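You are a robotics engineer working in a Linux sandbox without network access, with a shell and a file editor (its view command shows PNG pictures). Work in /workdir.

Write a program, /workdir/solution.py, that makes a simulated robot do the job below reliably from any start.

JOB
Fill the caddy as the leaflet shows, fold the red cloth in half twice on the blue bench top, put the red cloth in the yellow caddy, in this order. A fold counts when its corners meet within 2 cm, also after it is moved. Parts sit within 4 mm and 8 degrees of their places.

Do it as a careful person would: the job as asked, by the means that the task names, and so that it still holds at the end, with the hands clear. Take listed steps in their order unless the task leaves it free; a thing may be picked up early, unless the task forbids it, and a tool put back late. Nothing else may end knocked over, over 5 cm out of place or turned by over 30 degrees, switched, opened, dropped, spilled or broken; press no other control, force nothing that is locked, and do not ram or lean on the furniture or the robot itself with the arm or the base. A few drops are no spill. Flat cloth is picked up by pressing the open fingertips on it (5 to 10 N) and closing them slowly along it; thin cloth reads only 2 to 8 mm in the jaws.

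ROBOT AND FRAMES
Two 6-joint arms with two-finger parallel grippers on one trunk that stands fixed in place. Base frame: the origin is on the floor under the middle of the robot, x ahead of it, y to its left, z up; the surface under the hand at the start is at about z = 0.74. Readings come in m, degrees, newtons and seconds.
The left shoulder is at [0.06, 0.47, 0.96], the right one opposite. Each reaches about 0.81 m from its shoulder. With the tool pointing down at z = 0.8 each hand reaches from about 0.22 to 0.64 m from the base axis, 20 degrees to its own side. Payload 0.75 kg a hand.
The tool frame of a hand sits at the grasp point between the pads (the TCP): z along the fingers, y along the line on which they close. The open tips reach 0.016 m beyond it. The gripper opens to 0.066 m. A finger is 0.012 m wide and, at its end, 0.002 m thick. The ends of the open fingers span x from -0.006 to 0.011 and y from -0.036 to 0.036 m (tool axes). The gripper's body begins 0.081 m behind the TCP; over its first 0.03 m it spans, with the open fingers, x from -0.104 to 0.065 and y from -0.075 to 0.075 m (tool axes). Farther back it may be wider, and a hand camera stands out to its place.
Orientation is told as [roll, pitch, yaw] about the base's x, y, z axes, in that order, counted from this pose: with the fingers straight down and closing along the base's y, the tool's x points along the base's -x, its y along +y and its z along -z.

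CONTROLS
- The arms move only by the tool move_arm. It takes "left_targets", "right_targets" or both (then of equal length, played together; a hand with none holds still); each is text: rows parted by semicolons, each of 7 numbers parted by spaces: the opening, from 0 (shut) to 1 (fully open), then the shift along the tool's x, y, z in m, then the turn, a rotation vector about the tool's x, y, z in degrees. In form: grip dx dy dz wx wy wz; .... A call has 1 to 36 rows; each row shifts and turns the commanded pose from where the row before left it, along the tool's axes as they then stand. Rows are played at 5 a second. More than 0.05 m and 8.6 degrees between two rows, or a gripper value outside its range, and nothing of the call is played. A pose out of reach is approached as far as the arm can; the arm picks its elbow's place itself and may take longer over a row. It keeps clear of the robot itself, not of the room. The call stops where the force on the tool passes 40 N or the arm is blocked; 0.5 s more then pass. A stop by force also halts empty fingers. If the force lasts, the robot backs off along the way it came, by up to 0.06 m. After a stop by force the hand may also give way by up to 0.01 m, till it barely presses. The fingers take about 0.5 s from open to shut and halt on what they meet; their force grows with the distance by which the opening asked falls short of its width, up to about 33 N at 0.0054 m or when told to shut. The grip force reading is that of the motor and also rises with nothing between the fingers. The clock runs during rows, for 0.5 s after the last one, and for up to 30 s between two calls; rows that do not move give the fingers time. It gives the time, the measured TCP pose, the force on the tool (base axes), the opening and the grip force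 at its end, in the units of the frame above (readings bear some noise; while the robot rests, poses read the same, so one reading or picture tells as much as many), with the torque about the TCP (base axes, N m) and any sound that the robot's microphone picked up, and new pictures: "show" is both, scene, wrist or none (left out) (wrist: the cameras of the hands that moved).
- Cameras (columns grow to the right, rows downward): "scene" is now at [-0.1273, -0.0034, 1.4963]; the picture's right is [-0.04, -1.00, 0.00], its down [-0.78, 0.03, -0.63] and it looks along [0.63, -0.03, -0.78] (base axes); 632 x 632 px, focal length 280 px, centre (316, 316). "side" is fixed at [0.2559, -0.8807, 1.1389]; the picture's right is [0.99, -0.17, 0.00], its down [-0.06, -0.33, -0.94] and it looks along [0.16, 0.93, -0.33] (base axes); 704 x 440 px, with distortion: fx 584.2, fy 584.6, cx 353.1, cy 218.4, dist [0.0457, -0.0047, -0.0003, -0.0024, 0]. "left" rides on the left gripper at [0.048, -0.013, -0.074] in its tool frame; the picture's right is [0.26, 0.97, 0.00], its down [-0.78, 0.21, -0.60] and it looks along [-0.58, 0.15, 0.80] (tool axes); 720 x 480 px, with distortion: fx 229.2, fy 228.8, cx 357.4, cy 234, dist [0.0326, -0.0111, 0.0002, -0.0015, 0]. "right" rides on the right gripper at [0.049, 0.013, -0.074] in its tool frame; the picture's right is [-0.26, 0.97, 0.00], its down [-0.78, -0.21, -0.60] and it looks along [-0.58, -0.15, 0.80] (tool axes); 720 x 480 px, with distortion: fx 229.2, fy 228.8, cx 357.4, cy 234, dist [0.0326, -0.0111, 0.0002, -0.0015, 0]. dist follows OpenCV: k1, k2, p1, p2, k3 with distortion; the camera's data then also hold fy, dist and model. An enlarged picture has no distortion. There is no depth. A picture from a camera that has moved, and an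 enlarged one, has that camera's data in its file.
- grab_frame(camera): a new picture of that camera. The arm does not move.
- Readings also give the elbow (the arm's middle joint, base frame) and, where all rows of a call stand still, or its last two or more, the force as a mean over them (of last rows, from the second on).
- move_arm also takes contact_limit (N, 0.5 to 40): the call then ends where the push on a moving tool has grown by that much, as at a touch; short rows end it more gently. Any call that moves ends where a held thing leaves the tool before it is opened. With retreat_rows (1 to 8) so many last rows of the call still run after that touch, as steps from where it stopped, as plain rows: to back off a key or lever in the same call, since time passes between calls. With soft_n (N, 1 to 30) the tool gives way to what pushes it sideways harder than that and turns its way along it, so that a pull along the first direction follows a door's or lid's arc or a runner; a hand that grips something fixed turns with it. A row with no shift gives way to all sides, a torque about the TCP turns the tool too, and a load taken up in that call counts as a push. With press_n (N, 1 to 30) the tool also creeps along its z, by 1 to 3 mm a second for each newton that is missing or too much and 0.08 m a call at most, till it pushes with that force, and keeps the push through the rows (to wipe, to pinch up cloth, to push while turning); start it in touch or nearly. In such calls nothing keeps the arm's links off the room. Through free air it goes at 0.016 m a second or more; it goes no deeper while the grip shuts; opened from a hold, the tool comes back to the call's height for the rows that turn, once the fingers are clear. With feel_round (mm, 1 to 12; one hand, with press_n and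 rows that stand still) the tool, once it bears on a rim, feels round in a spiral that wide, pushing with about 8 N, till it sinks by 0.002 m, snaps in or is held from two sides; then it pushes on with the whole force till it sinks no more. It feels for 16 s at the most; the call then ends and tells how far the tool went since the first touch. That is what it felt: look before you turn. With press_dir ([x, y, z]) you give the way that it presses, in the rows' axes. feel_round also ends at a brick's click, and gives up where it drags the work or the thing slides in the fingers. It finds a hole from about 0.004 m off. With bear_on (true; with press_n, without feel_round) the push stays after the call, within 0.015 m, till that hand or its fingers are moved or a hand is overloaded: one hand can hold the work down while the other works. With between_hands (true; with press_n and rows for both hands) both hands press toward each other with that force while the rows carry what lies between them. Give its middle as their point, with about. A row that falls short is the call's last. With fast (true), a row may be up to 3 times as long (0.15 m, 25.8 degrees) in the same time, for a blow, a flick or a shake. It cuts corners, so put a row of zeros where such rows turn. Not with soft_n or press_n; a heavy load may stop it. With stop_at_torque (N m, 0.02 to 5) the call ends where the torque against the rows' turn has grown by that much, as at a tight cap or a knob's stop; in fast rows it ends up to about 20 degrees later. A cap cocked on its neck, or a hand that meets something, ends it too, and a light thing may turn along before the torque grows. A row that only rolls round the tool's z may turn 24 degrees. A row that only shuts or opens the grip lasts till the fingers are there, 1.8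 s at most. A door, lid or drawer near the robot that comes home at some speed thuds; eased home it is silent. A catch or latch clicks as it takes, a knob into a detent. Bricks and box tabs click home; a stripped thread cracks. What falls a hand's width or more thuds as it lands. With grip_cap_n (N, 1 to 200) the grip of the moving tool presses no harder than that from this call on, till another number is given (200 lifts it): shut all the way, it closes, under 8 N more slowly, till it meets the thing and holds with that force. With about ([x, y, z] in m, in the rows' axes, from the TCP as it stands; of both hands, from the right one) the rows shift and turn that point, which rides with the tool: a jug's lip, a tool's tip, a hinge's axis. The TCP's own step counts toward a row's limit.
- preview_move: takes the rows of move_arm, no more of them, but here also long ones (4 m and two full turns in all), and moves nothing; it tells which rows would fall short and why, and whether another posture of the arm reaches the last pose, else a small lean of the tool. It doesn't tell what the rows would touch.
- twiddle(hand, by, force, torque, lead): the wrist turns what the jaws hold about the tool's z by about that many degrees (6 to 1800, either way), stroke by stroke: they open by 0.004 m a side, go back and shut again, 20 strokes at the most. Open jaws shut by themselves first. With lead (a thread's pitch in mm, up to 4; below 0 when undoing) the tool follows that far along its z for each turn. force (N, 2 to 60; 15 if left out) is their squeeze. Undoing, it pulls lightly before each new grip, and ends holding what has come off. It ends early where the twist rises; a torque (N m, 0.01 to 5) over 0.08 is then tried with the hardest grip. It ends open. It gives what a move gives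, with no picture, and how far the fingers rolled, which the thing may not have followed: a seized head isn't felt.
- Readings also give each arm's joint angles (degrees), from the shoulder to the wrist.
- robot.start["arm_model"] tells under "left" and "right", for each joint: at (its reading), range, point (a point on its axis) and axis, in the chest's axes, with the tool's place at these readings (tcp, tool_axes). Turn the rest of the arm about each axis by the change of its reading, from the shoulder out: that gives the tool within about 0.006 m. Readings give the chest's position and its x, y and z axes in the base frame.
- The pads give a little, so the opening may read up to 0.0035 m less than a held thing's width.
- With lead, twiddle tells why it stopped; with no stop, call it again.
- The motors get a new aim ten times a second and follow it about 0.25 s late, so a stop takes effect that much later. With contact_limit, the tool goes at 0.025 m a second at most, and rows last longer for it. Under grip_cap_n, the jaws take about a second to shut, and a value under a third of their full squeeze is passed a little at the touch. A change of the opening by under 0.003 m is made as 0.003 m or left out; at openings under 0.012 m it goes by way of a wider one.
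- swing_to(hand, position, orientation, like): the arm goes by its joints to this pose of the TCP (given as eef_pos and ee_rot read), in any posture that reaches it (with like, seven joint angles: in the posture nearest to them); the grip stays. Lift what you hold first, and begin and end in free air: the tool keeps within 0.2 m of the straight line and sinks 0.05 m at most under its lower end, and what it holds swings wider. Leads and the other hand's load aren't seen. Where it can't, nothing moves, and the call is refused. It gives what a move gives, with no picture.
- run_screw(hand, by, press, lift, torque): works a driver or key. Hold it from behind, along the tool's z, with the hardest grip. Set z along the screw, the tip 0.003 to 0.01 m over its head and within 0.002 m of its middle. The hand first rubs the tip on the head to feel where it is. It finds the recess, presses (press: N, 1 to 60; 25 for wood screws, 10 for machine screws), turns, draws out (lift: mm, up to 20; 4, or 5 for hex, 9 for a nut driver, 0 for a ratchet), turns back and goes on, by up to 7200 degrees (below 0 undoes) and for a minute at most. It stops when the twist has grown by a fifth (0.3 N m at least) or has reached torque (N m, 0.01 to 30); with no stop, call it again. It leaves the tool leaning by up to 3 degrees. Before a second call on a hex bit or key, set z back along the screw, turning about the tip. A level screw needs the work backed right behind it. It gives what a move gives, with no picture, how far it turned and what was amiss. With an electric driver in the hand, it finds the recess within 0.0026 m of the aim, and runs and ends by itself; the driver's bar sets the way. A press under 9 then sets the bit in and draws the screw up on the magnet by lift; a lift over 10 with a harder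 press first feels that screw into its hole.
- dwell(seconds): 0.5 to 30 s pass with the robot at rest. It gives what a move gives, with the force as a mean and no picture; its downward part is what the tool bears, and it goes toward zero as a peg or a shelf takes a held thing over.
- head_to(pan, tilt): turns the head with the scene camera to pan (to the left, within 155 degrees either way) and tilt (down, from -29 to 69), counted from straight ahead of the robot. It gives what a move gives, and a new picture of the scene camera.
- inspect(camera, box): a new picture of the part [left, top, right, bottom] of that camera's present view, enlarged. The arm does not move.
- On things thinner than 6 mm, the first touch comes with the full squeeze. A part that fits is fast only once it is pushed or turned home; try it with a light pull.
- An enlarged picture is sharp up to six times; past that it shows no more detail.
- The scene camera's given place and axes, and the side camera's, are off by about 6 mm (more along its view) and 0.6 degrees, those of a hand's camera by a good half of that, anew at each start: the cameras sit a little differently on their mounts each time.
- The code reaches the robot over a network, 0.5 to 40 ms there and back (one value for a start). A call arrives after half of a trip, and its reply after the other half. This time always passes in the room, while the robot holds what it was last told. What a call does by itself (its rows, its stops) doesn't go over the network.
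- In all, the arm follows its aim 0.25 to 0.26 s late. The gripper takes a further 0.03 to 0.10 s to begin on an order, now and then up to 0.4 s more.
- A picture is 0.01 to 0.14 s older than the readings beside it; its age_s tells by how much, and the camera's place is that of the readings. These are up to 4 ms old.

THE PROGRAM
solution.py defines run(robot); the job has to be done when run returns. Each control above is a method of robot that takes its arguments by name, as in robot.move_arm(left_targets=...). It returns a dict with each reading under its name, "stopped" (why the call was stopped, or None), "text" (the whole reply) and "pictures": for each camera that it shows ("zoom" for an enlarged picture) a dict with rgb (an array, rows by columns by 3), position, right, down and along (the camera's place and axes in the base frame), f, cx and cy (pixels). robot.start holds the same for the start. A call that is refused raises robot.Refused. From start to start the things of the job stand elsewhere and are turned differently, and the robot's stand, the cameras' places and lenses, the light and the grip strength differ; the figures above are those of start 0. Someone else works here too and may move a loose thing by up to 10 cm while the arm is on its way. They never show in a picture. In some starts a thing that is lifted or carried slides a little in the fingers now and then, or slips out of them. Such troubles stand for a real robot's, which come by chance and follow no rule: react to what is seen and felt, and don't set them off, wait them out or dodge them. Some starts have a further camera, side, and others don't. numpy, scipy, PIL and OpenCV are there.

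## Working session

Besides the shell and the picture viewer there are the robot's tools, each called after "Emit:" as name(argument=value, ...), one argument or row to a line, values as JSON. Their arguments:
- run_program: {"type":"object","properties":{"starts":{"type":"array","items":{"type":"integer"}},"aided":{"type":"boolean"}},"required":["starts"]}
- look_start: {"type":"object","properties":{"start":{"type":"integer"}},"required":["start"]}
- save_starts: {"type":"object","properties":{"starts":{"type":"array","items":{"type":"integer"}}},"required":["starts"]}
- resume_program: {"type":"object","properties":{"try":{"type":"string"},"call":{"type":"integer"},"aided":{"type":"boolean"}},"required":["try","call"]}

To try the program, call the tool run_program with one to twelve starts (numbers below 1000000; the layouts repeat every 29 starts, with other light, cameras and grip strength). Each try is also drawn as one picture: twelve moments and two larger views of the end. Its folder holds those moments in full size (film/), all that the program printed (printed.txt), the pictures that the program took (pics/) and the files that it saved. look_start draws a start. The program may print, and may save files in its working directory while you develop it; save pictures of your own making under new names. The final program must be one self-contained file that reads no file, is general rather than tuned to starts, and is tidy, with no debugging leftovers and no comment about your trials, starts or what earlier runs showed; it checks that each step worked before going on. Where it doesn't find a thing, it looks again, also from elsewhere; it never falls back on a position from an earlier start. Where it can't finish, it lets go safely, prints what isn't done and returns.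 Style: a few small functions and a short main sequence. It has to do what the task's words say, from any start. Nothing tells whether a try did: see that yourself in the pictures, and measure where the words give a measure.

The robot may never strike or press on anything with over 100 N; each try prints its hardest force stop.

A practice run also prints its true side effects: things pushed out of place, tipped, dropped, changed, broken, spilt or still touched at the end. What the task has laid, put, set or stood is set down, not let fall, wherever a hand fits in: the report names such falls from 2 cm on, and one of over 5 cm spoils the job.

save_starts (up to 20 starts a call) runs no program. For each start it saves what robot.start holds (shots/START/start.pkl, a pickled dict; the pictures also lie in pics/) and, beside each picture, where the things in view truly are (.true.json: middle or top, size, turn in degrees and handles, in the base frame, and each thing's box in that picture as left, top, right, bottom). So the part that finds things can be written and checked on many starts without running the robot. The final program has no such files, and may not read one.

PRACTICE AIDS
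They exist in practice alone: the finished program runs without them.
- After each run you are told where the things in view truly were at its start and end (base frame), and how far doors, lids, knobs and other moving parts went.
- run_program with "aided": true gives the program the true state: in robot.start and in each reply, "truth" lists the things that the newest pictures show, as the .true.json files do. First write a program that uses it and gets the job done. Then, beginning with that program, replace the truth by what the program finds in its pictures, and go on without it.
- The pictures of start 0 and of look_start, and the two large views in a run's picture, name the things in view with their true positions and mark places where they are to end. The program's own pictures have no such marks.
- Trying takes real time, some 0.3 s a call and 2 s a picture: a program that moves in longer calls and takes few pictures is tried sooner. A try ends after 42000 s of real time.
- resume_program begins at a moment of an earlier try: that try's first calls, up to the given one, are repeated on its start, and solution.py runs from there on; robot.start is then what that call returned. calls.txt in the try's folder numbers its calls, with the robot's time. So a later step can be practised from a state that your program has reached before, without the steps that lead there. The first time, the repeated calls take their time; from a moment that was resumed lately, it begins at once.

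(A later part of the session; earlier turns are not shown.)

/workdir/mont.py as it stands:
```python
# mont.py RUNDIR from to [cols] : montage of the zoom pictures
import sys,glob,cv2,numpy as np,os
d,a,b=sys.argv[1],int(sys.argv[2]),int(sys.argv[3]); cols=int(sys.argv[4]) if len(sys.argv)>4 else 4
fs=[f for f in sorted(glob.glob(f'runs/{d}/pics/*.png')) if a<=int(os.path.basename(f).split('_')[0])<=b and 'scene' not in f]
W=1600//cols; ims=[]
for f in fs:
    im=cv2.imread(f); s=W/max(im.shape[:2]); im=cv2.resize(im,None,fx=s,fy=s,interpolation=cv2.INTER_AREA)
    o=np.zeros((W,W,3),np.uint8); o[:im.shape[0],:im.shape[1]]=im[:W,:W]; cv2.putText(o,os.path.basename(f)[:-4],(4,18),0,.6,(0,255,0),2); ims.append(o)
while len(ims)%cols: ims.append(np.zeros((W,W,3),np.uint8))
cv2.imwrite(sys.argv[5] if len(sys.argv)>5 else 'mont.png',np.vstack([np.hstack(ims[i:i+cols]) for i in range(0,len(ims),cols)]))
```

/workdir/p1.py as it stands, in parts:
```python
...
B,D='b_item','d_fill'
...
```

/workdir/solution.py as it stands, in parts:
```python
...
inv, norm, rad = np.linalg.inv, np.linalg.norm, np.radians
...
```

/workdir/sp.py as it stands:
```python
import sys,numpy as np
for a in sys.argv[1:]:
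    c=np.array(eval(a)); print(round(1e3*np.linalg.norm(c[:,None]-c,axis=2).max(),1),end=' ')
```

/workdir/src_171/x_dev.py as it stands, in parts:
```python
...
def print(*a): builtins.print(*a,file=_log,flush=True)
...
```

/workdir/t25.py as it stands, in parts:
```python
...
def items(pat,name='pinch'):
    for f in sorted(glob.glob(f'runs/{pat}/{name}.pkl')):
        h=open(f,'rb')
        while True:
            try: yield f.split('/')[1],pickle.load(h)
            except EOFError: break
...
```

Emit:
run_program(
  starts=[512,513,514,515,516,517,518,519,520,521,522,523],
)

```text
start 512: the program ran to its end; ended at 773 s after 643 calls; force stops 0; side effects: none; picture: runs/172_start512/film.png
truly, at the start (base frame, m): red capped bottle middle [0.289, -0.35, 0.782], turned 91.0 degrees; green capped bottle middle [0.371, -0.133, 0.782], turned 115.0 degrees; blue capped bottle middle [0.24, -0.276, 0.782], turned -91.0 degrees; purple capped bottle middle [0.265, -0.432, 0.782], turned -9.0 degrees; small spirit bottle middle [0.232, -0.227, 0.785], turned -100.0 degrees; thermometer case middle [0.604, -0.099, 0.807], turned -100.0 degrees; black labelling marker middle [0.612, -0.052, 0.807], turned -100.0 degrees; red cloth middle [0.418, 0.088, 0.741], its own corners [[0.254, 0.279, 0.741], [0.274, -0.103, 0.742], [0.573, -0.097, 0.741], [0.553, 0.285, 0.741]], 100% lying open; blue bench top top [0.56, 0.005, 0.74], turned -90.0 degrees; yellow caddy top [0.509, -0.32, 0.745], turned -172.0 degrees; yellow caddy middle [0.481, -0.324, 0.757], turned -172.0 degrees; pen stand middle [0.608, -0.076, 0.755], turned -100.0 degrees; leaflet middle [0.769, 0.062, 0.873], turned -94.0 degrees
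truly, at the end (base frame, m): red capped bottle middle [0.404, -0.214, 0.787], turned 86.0 degrees; green capped bottle middle [0.403, -0.261, 0.787], turned 83.0 degrees; blue capped bottle middle [0.402, -0.309, 0.787], turned -134.0 degrees; purple capped bottle middle [0.401, -0.356, 0.787], turned -17.0 degrees; small spirit bottle middle [0.401, -0.394, 0.789], turned -145.0 degrees; thermometer case middle [0.418, -0.424, 0.807], turned -78.0 degrees; black labelling marker middle [0.382, -0.424, 0.808], turned -147.0 degrees; red cloth middle [0.528, -0.312, 0.754], its own corners [[0.604, -0.393, 0.751], [0.606, -0.387, 0.746], [0.604, -0.399, 0.747], [0.602, -0.388, 0.749]], 25% lying open; blue bench top top [0.56, 0.005, 0.74], turned -90.0 degrees; yellow caddy top [0.53, -0.317, 0.745], turned 179.0 degrees
The job is done.

start 513: the program ran to its end; ended at 906 s after 750 calls; force stops 1, the hardest at 40 N; side effects: none; picture: runs/172_start513/film.png
truly, at the start (base frame, m): red capped bottle middle [0.25, -0.37, 0.782], turned -162.0 degrees; green capped bottle middle [0.357, -0.086, 0.782], turned -113.0 degrees; blue capped bottle middle [0.317, -0.362, 0.782], turned -67.0 degrees; purple capped bottle middle [0.346, -0.226, 0.782], turned -123.0 degrees; small spirit bottle middle [0.342, -0.148, 0.785], turned -35.0 degrees; thermometer case middle [0.61, -0.069, 0.807], turned -84.0 degrees; black labelling marker middle [0.606, -0.021, 0.807], turned -84.0 degrees; red cloth middle [0.397, 0.171, 0.741], its own corners [[0.242, 0.369, 0.741], [0.245, -0.014, 0.742], [0.543, -0.021, 0.741], [0.541, 0.361, 0.741]], 100% lying open; blue bench top top [0.56, 0.055, 0.74], turned -90.0 degrees; yellow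 caddy top [0.567, -0.257, 0.745], turned 178.0 degrees; yellow caddy middle [0.539, -0.256, 0.757], turned 178.0 degrees; pen stand middle [0.608, -0.045, 0.755], turned -84.0 degrees
truly, at the end (base frame, m): red capped bottle middle [0.458, -0.151, 0.787], turned -166.0 degrees; green capped bottle middle [0.452, -0.199, 0.787], turned -134.0 degrees; blue capped bottle middle [0.447, -0.246, 0.787], turned -60.0 degrees; purple capped bottle middle [0.442, -0.293, 0.787], turned -139.0 degrees; small spirit bottle middle [0.437, -0.33, 0.789], turned -67.0 degrees; thermometer case middle [0.452, -0.361, 0.807], turned -106.0 degrees; black labelling marker middle [0.417, -0.357, 0.807], turned -152.0 degrees; red cloth middle [0.58, -0.271, 0.754], its own corners [[0.655, -0.356, 0.751], [0.644, -0.351, 0.746], [0.653, -0.355, 0.748], [0.649, -0.353, 0.75]], 25% lying open; blue bench top top [0.56, 0.055, 0.74], turned -90.0 degrees; yellow caddy top [0.574, -0.264, 0.745], turned 174.0 degrees
stopped in row 6 (right hand): the held thing left the tool; the commanded pose is now the measured one; trying again
stopped in row 2 (right hand): the force on the tool passed its limit at 40 N (the readings are from after the stop); the commanded pose is now the measured one; trying again
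The job is done.

start 514: the program ran to its end; ended at 676 s after 572 calls; force stops 0; side effects: none; picture: runs/172_start514/film.png
truly, at the start (base frame, m): red capped bottle middle [0.276, -0.443, 0.782], turned 178.0 degrees; green capped bottle middle [0.284, -0.244, 0.782], turned 101.0 degrees; blue capped bottle middle [0.327, -0.587, 0.782], turned 141.0 degrees; purple capped bottle middle [0.335, -0.172, 0.782], turned 89.0 degrees; small spirit bottle middle [0.439, -0.173, 0.785], turned -179.0 degrees; thermometer case middle [0.614, -0.236, 0.807], turned -87.0 degrees; black labelling marker middle [0.612, -0.188, 0.807], turned -87.0 degrees; red cloth middle [0.377, 0.079, 0.741], its own corners [[0.209, 0.266, 0.741], [0.237, -0.115, 0.742], [0.536, -0.102, 0.741], [0.508, 0.278, 0.741]], 100% lying open; blue bench top top [0.56, -0.045, 0.74], turned -90.0 degrees; yellow caddy top [0.447, -0.434, 0.745], turned 91.0 degrees; yellow caddy middle [0.447, -0.406, 0.757], turned 91.0 degrees; pen stand middle [0.613, -0.212, 0.755], turned -87.0 degrees; leaflet middle [0.719, 0.143, 0.873], turned -103.0 degrees
truly, at the end (base frame, m): red capped bottle middle [0.553, -0.308, 0.787], turned -141.0 degrees; green capped bottle middle [0.507, -0.306, 0.787], turned 113.0 degrees; blue capped bottle middle [0.459, -0.306, 0.787], turned -119.0 degrees; purple capped bottle middle [0.411, -0.304, 0.787], turned 70.0 degrees; small spirit bottle middle [0.374, -0.304, 0.789], turned -174.0 degrees; thermometer case middle [0.345, -0.321, 0.807], turned -76.0 degrees; black labelling marker middle [0.345, -0.286, 0.807], turned -80.0 degrees; red cloth middle [0.451, -0.434, 0.757], its own corners [[0.369, -0.512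, 0.751], [0.375, -0.511, 0.746], [0.366, -0.51, 0.747], [0.373, -0.505, 0.749]], 24% lying open; blue bench top top [0.56, -0.045, 0.74], turned -90.0 degrees; yellow caddy top [0.452, -0.434, 0.745], turned 89.0 degrees; yellow caddy middle [0.453, -0.406, 0.757], turned 89.0 degrees
The job is done.

start 515: the program ran to its end; ended at 752 s after 645 calls; force stops 0; side effects: none; picture: runs/172_start515/film.png
truly, at the start (base frame, m): red capped bottle middle [0.297, -0.306, 0.782], turned -107.0 degrees; green capped bottle middle [0.274, -0.135, 0.782], turned -90.0 degrees; blue capped bottle middle [0.319, -0.209, 0.782], turned -173.0 degrees; purple capped bottle middle [0.34, -0.522, 0.782], turned 178.0 degrees; small spirit bottle middle [0.29, -0.4, 0.785], turned 161.0 degrees; thermometer case middle [0.663, -0.127, 0.807], turned -81.0 degrees; black labelling marker middle [0.655, -0.08, 0.807], turned -81.0 degrees; red cloth middle [0.388, 0.114, 0.741], its own corners [[0.209, 0.29, 0.741], [0.261, -0.089, 0.742], [0.558, -0.057, 0.741], [0.506, 0.321, 0.741]], 100% lying open; blue bench top top [0.56, 0.005, 0.74], turned -90.0 degrees; yellow caddy top [0.554, -0.321, 0.745], turned 172.0 degrees; yellow caddy middle [0.526, -0.317, 0.757], turned 172.0 degrees; pen stand middle [0.659, -0.104, 0.755], turned -81.0 degrees; leaflet middle [0.727, 0.201, 0.873], turned -99.0 degrees
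truly, at the end (base frame, m): red capped bottle middle [0.455, -0.188, 0.787], turned -125.0 degrees; green capped bottle middle [0.445, -0.232, 0.787], turned -130.0 degrees; blue capped bottle middle [0.432, -0.278, 0.787], turned 161.0 degrees; purple capped bottle middle [0.421, -0.324, 0.787], turned -156.0 degrees; small spirit bottle middle [0.412, -0.36, 0.789], turned 154.0 degrees; thermometer case middle [0.421, -0.394, 0.807], turned -103.0 degrees; black labelling marker middle [0.387, -0.384, 0.808], turned -94.0 degrees; red cloth middle [0.556, -0.318, 0.754], its own corners [[0.621, -0.408, 0.751], [0.62, -0.402, 0.746], [0.62, -0.408, 0.748], [0.618, -0.401, 0.749]], 26% lying open; blue bench top top [0.56, 0.005, 0.74], turned -90.0 degrees; yellow caddy top [0.555, -0.314, 0.745], turned 166.0 degrees
The job is done.

start 516: the program ran to its end; ended at 785 s after 668 calls; force stops 0; side effects: none; picture: runs/172_start516/film.png
truly, at the start (base frame, m): red capped bottle middle [0.268, -0.536, 0.782], turned 158.0 degrees; green capped bottle middle [0.476, -0.12, 0.782], turned 154.0 degrees; blue capped bottle middle [0.276, -0.342, 0.782], turned -62.0 degrees; purple capped bottle middle [0.237, -0.421, 0.782], turned -87.0 degrees; small spirit bottle middle [0.385, -0.136, 0.785], turned 146.0 degrees; thermometer case middle [0.615, -0.082, 0.807], turned -71.0 degrees; black labelling marker middle [0.599, -0.037, 0.807], turned -71.0 degrees; red cloth middle [0.385, 0.134, 0.741], its own corners [[0.227, 0.329, 0.741], [0.236, -0.053, 0.742], [0.534, -0.055, 0.741], [0.526, 0.327, 0.741]], 100% lying open; blue bench top top [0.56, 0.005, 0.74], turned -90.0 degrees; yellow caddy top [0.453,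 -0.36, 0.745], turned 12.0 degrees; pen stand middle [0.607, -0.06, 0.755], turned -71.0 degrees; yellow caddy middle [0.48, -0.354, 0.757], turned 12.0 degrees; leaflet middle [0.773, 0.085, 0.873], turned -90.0 degrees
truly, at the end (base frame, m): red capped bottle middle [0.596, -0.425, 0.787], turned -168.0 degrees; green capped bottle middle [0.586, -0.38, 0.787], turned 128.0 degrees; blue capped bottle middle [0.576, -0.333, 0.787], turned -69.0 degrees; purple capped bottle middle [0.565, -0.288, 0.787], turned -81.0 degrees; small spirit bottle middle [0.558, -0.253, 0.789], turned 123.0 degrees; thermometer case middle [0.534, -0.228, 0.807], turned -63.0 degrees; black labelling marker middle [0.568, -0.22, 0.807], turned -88.0 degrees; red cloth middle [0.446, -0.346, 0.753], its own corners [[0.347, -0.295, 0.751], [0.351, -0.299, 0.746], [0.349, -0.294, 0.748], [0.354, -0.295, 0.749]], 26% lying open; blue bench top top [0.56, 0.005, 0.74], turned -90.0 degrees; yellow caddy top [0.45, -0.359, 0.745], turned 13.0 degrees
The job is done.

start 517: the program ran to its end; ended at 779 s after 655 calls; force stops 0; side effects: none; picture: runs/172_start517/film.png
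truly, at the start (base frame, m): red capped bottle middle [0.28, -0.271, 0.782], turned 38.0 degrees; green capped bottle middle [0.263, -0.107, 0.782], turned -157.0 degrees; blue capped bottle middle [0.361, -0.404, 0.782], turned 89.0 degrees; purple capped bottle middle [0.434, -0.023, 0.782], turned 118.0 degrees; small spirit bottle middle [0.528, -0.03, 0.785], turned 12.0 degrees; thermometer case middle [0.597, 0.017, 0.807], turned -102.0 degrees; black labelling marker middle [0.607, 0.064, 0.807], turned -102.0 degrees; red cloth middle [0.386, 0.219, 0.741], its own corners [[0.214, 0.403, 0.741], [0.25, 0.022, 0.742], [0.548, 0.041, 0.741], [0.512, 0.421, 0.741]], 100% lying open; blue bench top top [0.56, 0.105, 0.74], turned -90.0 degrees; yellow caddy top [0.51, -0.223, 0.745], turned 166.0 degrees; yellow caddy middle [0.483, -0.216, 0.757], turned 166.0 degrees; pen stand middle [0.602, 0.04, 0.755], turned -102.0 degrees
truly, at the end (base frame, m): red capped bottle middle [0.43, -0.09, 0.787], turned 25.0 degrees; green capped bottle middle [0.414, -0.135, 0.787], turned 177.0 degrees; blue capped bottle middle [0.398, -0.179, 0.787], turned 115.0 degrees; purple capped bottle middle [0.383, -0.224, 0.787], turned 103.0 degrees; small spirit bottle middle [0.37, -0.259, 0.789], turned -10.0 degrees; thermometer case middle [0.378, -0.293, 0.807], turned -154.0 degrees; black labelling marker middle [0.345, -0.281, 0.807], turned -154.0 degrees; red cloth middle [0.511, -0.23, 0.752], its own corners [[0.567, -0.328, 0.752], [0.567, -0.323, 0.746], [0.563, -0.332, 0.746], [0.563, -0.323, 0.75]], 26% lying open; blue bench top top [0.56, 0.105, 0.74], turned -90.0 degrees; yellow caddy top [0.518, -0.225, 0.745], turned 161.0 degrees; blue cool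 pack middle [0.31, -0.905, 0.748], turned -6.0 degrees
The job is done.

start 518: the program ran to its end; ended at 771 s after 636 calls; force stops 0; side effects: none; picture: runs/172_start518/film.png
truly, at the start (base frame, m): red capped bottle middle [0.274, -0.332, 0.782], turned -130.0 degrees; green capped bottle middle [0.273, -0.052, 0.782], turned -88.0 degrees; blue capped bottle middle [0.34, -0.419, 0.782], turned 169.0 degrees; purple capped bottle middle [0.272, -0.188, 0.782], turned 21.0 degrees; small spirit bottle middle [0.237, -0.244, 0.785], turned 54.0 degrees; thermometer case middle [0.599, -0.02, 0.807], turned -84.0 degrees; black labelling marker middle [0.595, 0.028, 0.807], turned -84.0 degrees; red cloth middle [0.403, 0.221, 0.741], its own corners [[0.24, 0.412, 0.741], [0.259, 0.03, 0.742], [0.557, 0.036, 0.741], [0.538, 0.417, 0.741]], 100% lying open; blue bench top top [0.56, 0.105, 0.74], turned -90.0 degrees; yellow caddy top [0.455, -0.172, 0.745], turned -90.0 degrees; yellow caddy middle [0.455, -0.2, 0.757], turned -90.0 degrees; pen stand middle [0.597, 0.004, 0.755], turned -84.0 degrees; leaflet middle [0.748, 0.189, 0.873], turned -91.0 degrees
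truly, at the end (base frame, m): red capped bottle middle [0.373, -0.296, 0.787], turned -123.0 degrees; green capped bottle middle [0.419, -0.29, 0.787], turned -110.0 degrees; blue capped bottle middle [0.467, -0.285, 0.787], turned -174.0 degrees; purple capped bottle middle [0.514, -0.278, 0.787], turned -6.0 degrees; small spirit bottle middle [0.551, -0.274, 0.789], turned -22.0 degrees; thermometer case middle [0.578, -0.253, 0.807], turned -117.0 degrees; black labelling marker middle [0.582, -0.288, 0.808], turned -95.0 degrees; red cloth middle [0.463, -0.156, 0.755], its own corners [[0.525, -0.064, 0.752], [0.517, -0.066, 0.746], [0.528, -0.065, 0.747], [0.523, -0.069, 0.75]], 25% lying open; blue bench top top [0.56, 0.105, 0.74], turned -90.0 degrees; yellow caddy top [0.457, -0.156, 0.745], turned -84.0 degrees; blue cool pack middle [0.31, -0.905, 0.748], turned -6.0 degrees
The job is done.

start 519: the program ran to its end; ended at 742 s after 593 calls; force stops 0; side effects: none; picture: runs/172_start519/film.png
truly, at the start (base frame, m): red capped bottle middle [0.277, -0.309, 0.782], turned 68.0 degrees; green capped bottle middle [0.304, -0.063, 0.782], turned 6.0 degrees; blue capped bottle middle [0.363, -0.399, 0.782], turned 19.0 degrees; purple capped bottle middle [0.257, -0.128, 0.782], turned -161.0 degrees; small spirit bottle middle [0.481, -0.031, 0.785], turned 89.0 degrees; thermometer case middle [0.607, -0.024, 0.807], turned -87.0 degrees; black labelling marker middle [0.605, 0.024, 0.807], turned -87.0 degrees; red cloth middle [0.414, 0.266, 0.741], its own corners [[0.259, 0.464, 0.741], [0.261, 0.082, 0.742], [0.56, 0.074, 0.741], [0.558, 0.456, 0.741]], 100% lying open; blue bench top top [0.56, 0.105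, 0.74], turned -90.0 degrees; yellow caddy top [0.445, -0.22, 0.745], turned 0.0 degrees; yellow caddy middle [0.473, -0.22, 0.757], turned 0.0 degrees; pen stand middle [0.606, 0.0, 0.755], turned -87.0 degrees
truly, at the end (base frame, m): red capped bottle middle [0.57, -0.314, 0.787], turned 58.0 degrees; green capped bottle middle [0.57, -0.267, 0.787], turned -34.0 degrees; blue capped bottle middle [0.568, -0.221, 0.787], turned 30.0 degrees; purple capped bottle middle [0.569, -0.173, 0.787], turned 172.0 degrees; small spirit bottle middle [0.568, -0.136, 0.789], turned 70.0 degrees; thermometer case middle [0.551, -0.107, 0.807], turned -37.0 degrees; black labelling marker middle [0.585, -0.107, 0.807], turned -114.0 degrees; red cloth middle [0.446, -0.215, 0.751], its own corners [[0.366, -0.136, 0.751], [0.373, -0.134, 0.746], [0.368, -0.131, 0.748], [0.37, -0.138, 0.75]], 26% lying open; blue bench top top [0.56, 0.105, 0.74], turned -90.0 degrees; yellow caddy top [0.441, -0.217, 0.745], turned 1.0 degrees; blue cool pack middle [0.31, -0.905, 0.748], turned -6.0 degrees
The job is done.

start 520: the program ran to its end; ended at 832 s after 677 calls; force stops 0; side effects: none; picture: runs/172_start520/film.png
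truly, at the start (base frame, m): red capped bottle middle [0.286, -0.228, 0.782], turned -8.0 degrees; green capped bottle middle [0.275, -0.078, 0.782], turned -93.0 degrees; blue capped bottle middle [0.281, -0.354, 0.782], turned 61.0 degrees; purple capped bottle middle [0.536, -0.022, 0.782], turned -164.0 degrees; small spirit bottle middle [0.361, -0.014, 0.785], turned -85.0 degrees; thermometer case middle [0.612, 0.018, 0.807], turned -93.0 degrees; black labelling marker middle [0.615, 0.066, 0.807], turned -93.0 degrees; red cloth middle [0.413, 0.227, 0.741], its own corners [[0.25, 0.419, 0.741], [0.268, 0.037, 0.742], [0.566, 0.041, 0.741], [0.549, 0.423, 0.741]], 100% lying open; blue bench top top [0.56, 0.105, 0.74], turned -90.0 degrees; yellow caddy top [0.515, -0.244, 0.745], turned 166.0 degrees; yellow caddy middle [0.488, -0.237, 0.757], turned 166.0 degrees; pen stand middle [0.613, 0.042, 0.755], turned -93.0 degrees
truly, at the end (base frame, m): red capped bottle middle [0.445, -0.108, 0.787], turned -46.0 degrees; green capped bottle middle [0.426, -0.152, 0.787], turned -118.0 degrees; blue capped bottle middle [0.409, -0.195, 0.787], turned 69.0 degrees; purple capped bottle middle [0.391, -0.238, 0.787], turned -177.0 degrees; small spirit bottle middle [0.377, -0.273, 0.789], turned -112.0 degrees; thermometer case middle [0.382, -0.308, 0.807], turned -155.0 degrees; black labelling marker middle [0.35, -0.295, 0.807], turned -146.0 degrees; red cloth middle [0.529, -0.256, 0.754], its own corners [[0.568, -0.362, 0.751], [0.571, -0.355, 0.746], [0.567, -0.364, 0.747], [0.567, -0.353, 0.749]], 26% lying open; blue bench top top [0.56, 0.105, 0.74], turned -90.0 degrees; yellow caddy top [0.526, -0.247, 0.745], turned 158.0 degrees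; blue cool pack middle [0.31, -0.905, 0.748], turned -6.0 degrees
The job is done.

start 521: the program ran to its end; ended at 717 s after 591 calls; force stops 0; side effects: none; picture: runs/172_start521/film.png
truly, at the start (base frame, m): red capped bottle middle [0.336, -0.406, 0.782], turned -97.0 degrees; green capped bottle middle [0.446, -0.541, 0.782], turned -136.0 degrees; blue capped bottle middle [0.352, -0.308, 0.782], turned -153.0 degrees; purple capped bottle middle [0.453, -0.121, 0.782], turned -34.0 degrees; small spirit bottle middle [0.337, -0.247, 0.785], turned 89.0 degrees; thermometer case middle [0.589, -0.17, 0.807], turned -99.0 degrees; black labelling marker middle [0.596, -0.122, 0.807], turned -99.0 degrees; red cloth middle [0.419, 0.154, 0.741], its own corners [[0.247, 0.337, 0.741], [0.284, -0.044, 0.742], [0.582, -0.024, 0.741], [0.545, 0.356, 0.741]], 100% lying open; blue bench top top [0.56, 0.005, 0.74], turned -90.0 degrees; yellow caddy top [0.593, -0.339, 0.745], turned -178.0 degrees; pen stand middle [0.593, -0.146, 0.755], turned -99.0 degrees; yellow caddy middle [0.565, -0.34, 0.757], turned -178.0 degrees; leaflet middle [0.758, 0.078, 0.873], turned -88.0 degrees
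truly, at the end (base frame, m): red capped bottle middle [0.469, -0.237, 0.787], turned -85.0 degrees; green capped bottle middle [0.468, -0.284, 0.787], turned -112.0 degrees; blue capped bottle middle [0.466, -0.331, 0.787], turned -166.0 degrees; purple capped bottle middle [0.465, -0.378, 0.787], turned -72.0 degrees; small spirit bottle middle [0.465, -0.416, 0.789], turned 56.0 degrees; thermometer case middle [0.482, -0.446, 0.807], turned -132.0 degrees; black labelling marker middle [0.446, -0.445, 0.808], turned -125.0 degrees; red cloth middle [0.599, -0.351, 0.754], its own corners [[0.677, -0.428, 0.752], [0.673, -0.424, 0.746], [0.68, -0.432, 0.748], [0.679, -0.429, 0.75]], 26% lying open; blue bench top top [0.56, 0.005, 0.74], turned -90.0 degrees; yellow caddy top [0.594, -0.339, 0.745], turned 179.0 degrees
The job is done.

start 522: the program ran to its end; ended at 838 s after 707 calls; force stops 0; side effects: none; picture: runs/172_start522/film.png
truly, at the start (base frame, m): red capped bottle middle [0.466, -0.406, 0.782], turned 95.0 degrees; green capped bottle middle [0.276, -0.023, 0.782], turned 20.0 degrees; blue capped bottle middle [0.278, -0.134, 0.782], turned -75.0 degrees; purple capped bottle middle [0.255, -0.233, 0.782], turned -173.0 degrees; small spirit bottle middle [0.432, -0.023, 0.785], turned -126.0 degrees; thermometer case middle [0.602, 0.0, 0.807], turned -98.0 degrees; black labelling marker middle [0.609, 0.048, 0.807], turned -98.0 degrees; red cloth middle [0.384, 0.258, 0.741], its own corners [[0.206, 0.435, 0.741], [0.256, 0.056, 0.742], [0.553, 0.086, 0.741], [0.503, 0.465, 0.741]], 100% lying open; blue bench top top [0.56, 0.105, 0.74], turned -90.0 degrees; yellow caddy top [0.455, -0.172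, 0.745], turned -90.0 degrees; yellow caddy middle [0.455, -0.2, 0.757], turned -90.0 degrees; pen stand middle [0.606, 0.024, 0.755], turned -98.0 degrees
truly, at the end (base frame, m): red capped bottle middle [0.369, -0.308, 0.787], turned 113.0 degrees; green capped bottle middle [0.416, -0.304, 0.787], turned -22.0 degrees; blue capped bottle middle [0.462, -0.301, 0.787], turned -113.0 degrees; purple capped bottle middle [0.509, -0.299, 0.787], turned 156.0 degrees; small spirit bottle middle [0.546, -0.296, 0.789], turned -125.0 degrees; thermometer case middle [0.575, -0.277, 0.807], turned 172.0 degrees; black labelling marker middle [0.577, -0.312, 0.807], turned -143.0 degrees; red cloth middle [0.462, -0.173, 0.75], its own corners [[0.533, -0.088, 0.752], [0.535, -0.086, 0.746], [0.544, -0.089, 0.747], [0.532, -0.097, 0.75]], 28% lying open; blue bench top top [0.56, 0.105, 0.74], turned -90.0 degrees; yellow caddy top [0.459, -0.173, 0.745], turned -87.0 degrees; blue cool pack middle [0.31, -0.905, 0.748], turned -6.0 degrees
The job is done.

start 523: the program ran to its end; ended at 854 s after 697 calls; force stops 0; side effects: none; picture: runs/172_start523/film.png
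truly, at the start (base frame, m): red capped bottle middle [0.308, -0.314, 0.782], turned -110.0 degrees; green capped bottle middle [0.263, -0.097, 0.782], turned -115.0 degrees; blue capped bottle middle [0.271, -0.213, 0.782], turned -103.0 degrees; purple capped bottle middle [0.295, -0.425, 0.782], turned 11.0 degrees; small spirit bottle middle [0.258, -0.034, 0.785], turned 154.0 degrees; thermometer case middle [0.597, 0.004, 0.807], turned -104.0 degrees; black labelling marker middle [0.609, 0.05, 0.807], turned -104.0 degrees; red cloth middle [0.398, 0.266, 0.741], its own corners [[0.214, 0.437, 0.741], [0.277, 0.059, 0.742], [0.573, 0.1, 0.741], [0.51, 0.477, 0.741]], 100% lying open; blue bench top top [0.56, 0.105, 0.74], turned -90.0 degrees; yellow caddy top [0.537, -0.219, 0.745], turned -163.0 degrees; yellow caddy middle [0.51, -0.227, 0.757], turned -163.0 degrees; pen stand middle [0.603, 0.027, 0.755], turned -104.0 degrees
truly, at the end (base frame, m): red capped bottle middle [0.4, -0.152, 0.787], turned -146.0 degrees; green capped bottle middle [0.411, -0.199, 0.787], turned -163.0 degrees; blue capped bottle middle [0.422, -0.243, 0.787], turned -141.0 degrees; purple capped bottle middle [0.434, -0.289, 0.787], turned 24.0 degrees; small spirit bottle middle [0.444, -0.326, 0.789], turned 116.0 degrees; thermometer case middle [0.468, -0.351, 0.807], turned -177.0 degrees; black labelling marker middle [0.434, -0.359, 0.808], turned -154.0 degrees; red cloth middle [0.549, -0.232, 0.75], its own corners [[0.644, -0.287, 0.752], [0.649, -0.284, 0.746], [0.648, -0.295, 0.747], [0.637, -0.285, 0.75]], 28% lying open; blue bench top top [0.56, 0.105, 0.74], turned -90.0 degrees; yellow caddy top [0.548, -0.217, 0.745], turned -166.0 degrees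; blue cool pack middle [0.31, -0.905, 0.748], turned -6.0 degrees
The job is done.
```

```bash
cd /workdir && cmp solution.py sol_171.py && echo same && python3 sp.py '[[0.604, -0.393, 0.751], [0.606, -0.387, 0.746], [0.604, -0.399, 0.747], [0.602, -0.388, 0.749]]' '[[0.655, -0.356, 0.751], [0.644, -0.351, 0.746], [0.653, -0.355, 0.748], [0.649, -0.353, 0.75]]' '[[0.369, -0.512, 0.751], [0.375, -0.511, 0.746], [0.366, -0.51, 0.747], [0.373, -0.505, 0.749]]' '[[0.621, -0.408, 0.751], [0.62, -0.402, 0.746], [0.62, -0.408, 0.748], [0.618, -0.401, 0.749]]' '[[0.347, -0.295, 0.751], [0.351, -0.299, 0.746], [0.349, -0.294, 0.748], [0.354, -0.295, 0.749]]' '[[0.567, -0.328, 0.752], [0.567, -0.323, 0.746], [0.563, -0.332, 0.746], [0.563, -0.323, 0.75]]' '[[0.525, -0.064, 0.752], [0.517, -0.066, 0.746], [0.528, -0.065, 0.747], [0.523, -0.069, 0.75]]' '[[0.366, -0.136, 0.751], [0.373, -0.134, 0.746], [0.368, -0.131, 0.748], [0.37, -0.138, 0.75]]' '[[0.568, -0.362, 0.751], [0.571, -0.355, 0.746], [0.567, -0.364, 0.747], [0.567, -0.353, 0.749]]' '[[0.677, -0.428, 0.752], [0.673, -0.424, 0.746], [0.68, -0.432, 0.748], [0.679, -0.429, 0.75]]' '[[0.533, -0.088, 0.752], [0.535, -0.086, 0.746], [0.544, -0.089, 0.747], [0.532, -0.097, 0.75]]' '[[0.644, -0.287, 0.752], [0.649, -0.284, 0.746], [0.648, -0.295, 0.747], [0.637, -0.285, 0.75]]'; echo
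cat > seatchk.py <<'E'
import numpy as np
H=np.array([(0.1,-0.099),(0.1,-0.052),(0.1,-0.005),(0.1,0.042),(0.1,0.079),(0.0825,0.109),(0.1175,0.109)])+(0.028,0)
def chk(D):
  for k,(p,x,y,a) in D.items():
    a=np.radians(a); R=np.array([[np.cos(a),-np.sin(a)],[np.sin(a),np.cos(a)]])
    print(k,np.linalg.norm(H@R.T*1e3+(x,y)-np.reshape(p,(7,2)),axis=1).max().round(1),end='; ')
E
python3 - <<'E'
from seatchk import chk
chk({512:([404,-214,403,-261,402,-309,401,-356,401,-394,418,-424,382,-424],530,-317,179),
513:([458,-151,452,-199,447,-246,442,-293,437,-330,452,-361,417,-357],574,-264,174),
514:([553,-308,507,-306,459,-306,411,-304,374,-304,345,-321,345,-286],452,-434,89),
515:([455,-188,445,-232,432,-278,421,-324,412,-360,421,-394,387,-384],555,-314,166),
516:([596,-425,586,-380,576,-333,565,-288,558,-253,534,-228,568,-220],450,-359,13),
517:([430,-90,414,-135,398,-179,383,-224,370,-259,378,-293,345,-281],518,-225,161),
518:([373,-296,419,-290,467,-285,514,-278,551,-274,578,-253,582,-288],457,-156,-84),
519:([570,-314,570,-267,568,-221,569,-173,568,-136,551,-107,585,-107],441,-217,1),
520:([445,-108,426,-152,409,-195,391,-238,377,-273,382,-308,350,-295],526,-247,158),
521:([469,-237,468,-284,466,-331,465,-378,465,-416,482,-446,446,-445],594,-339,179),
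522:([369,-308,416,-304,462,-301,509,-299,546,-296,575,-277,577,-312],459,-173,-87),
523:([400,-152,411,-199,422,-243,434,-289,444,-326,468,-351,434,-359],548,-217,-166)})
E
echo; awk '{c=substr($4,1,1); if(c=="s") printf " %s:", $1; printf "%s", c}' runs/172_start513/calls.txt | cut -c1-700; echo
python3 mont.py 171_start506 192 210 5 m1.png; python3 mont.py 171_start508 148 163 5 m2.png; python3 -c "
import cv2,numpy as np
cv2.imwrite('mont.png',np.vstack([cv2.imread('m1.png'),cv2.imread('m2.png')]))"
```

```text
same
12.2 13.1 9.1 7.9 7.5 9.8 11.1 8.8 11.2 10.8 14.7 15.2 
512 1.8; 513 1.7; 514 1.8; 515 1.7; 516 2.1; 517 1.6; 518 2.6; 519 1.7; 520 1.5; 521 1.5; 522 2.9; 523 1.8; 
 1:s 2:shim 6:sgi 9:si 11:si 13:si 15:sm 17:sgi 20:si 22:si 24:si 26:sii 29:smimmmmmmimimimmmmmmmmmmmmmmmmmmm 62:siiii 67:smimmmmmmimimimmmmmmmmmmmmmmmmmmm 100:siiii 105:smimmmmmmimimimmmmmmmmmmmmmmmmmmmmmmm 142:siiii 147:smimmmmmmimimimmmmmmmmmmmmmmm 176:siiii 181:smimmmmmmimimimmmmmmmmmmmmmmmmm 212:siiii 217:smimmmmmm 226:sii 229:smimmmmmmimimmmmmmmmmmmmmmm 256:siii 260:smimmmmmmimimimmmmmmmmmmmmmmmmmmm 293:siiii 298:smimmmmmmmimimmmmmmmmmmmmmmmm 327:sii 330:smimmmmmmimimimmmmmmmmmmmmmmmmmmmmmmmmmmm 371:siiihihi 379:smg 382:smg 385:smmimmmmmmmmmmmmmmmmmimmmmmmm 414:s 415:shihi 420:smgmmmmmm 429:shi 432:smgmmmmmm 441:shi 444:smg 447:smg 450:smmimmmmmmmmmmmmmmmmmimmmmmmmmm 481:s 482:shihigi 
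Traceback (most recent call last):
  File "/workdir/mont.py", line 10, in <module>
    cv2.imwrite(sys.argv[5] if len(sys.argv)>5 else 'mont.png',np.vstack([np.hstack(ims[i:i+cols]) for i in range(0,len(ims),cols)]))
                                                               ~~~~~~~~~^^^^^^^^^^^^^^^^^^^^^^^^^^^^^^^^^^^^^^^^^^^^^^^^^^^^^^^^^^^^
ValueError: need at least one array to concatenate
Traceback (most recent call last):
  File "/workdir/mont.py", line 10, in <module>
    cv2.imwrite(sys.argv[5] if len(sys.argv)>5 else 'mont.png',np.vstack([np.hstack(ims[i:i+cols]) for i in range(0,len(ims),cols)]))
                                                               ~~~~~~~~~^^^^^^^^^^^^^^^^^^^^^^^^^^^^^^^^^^^^^^^^^^^^^^^^^^^^^^^^^^^^
ValueError: need at least one array to concatenate
```

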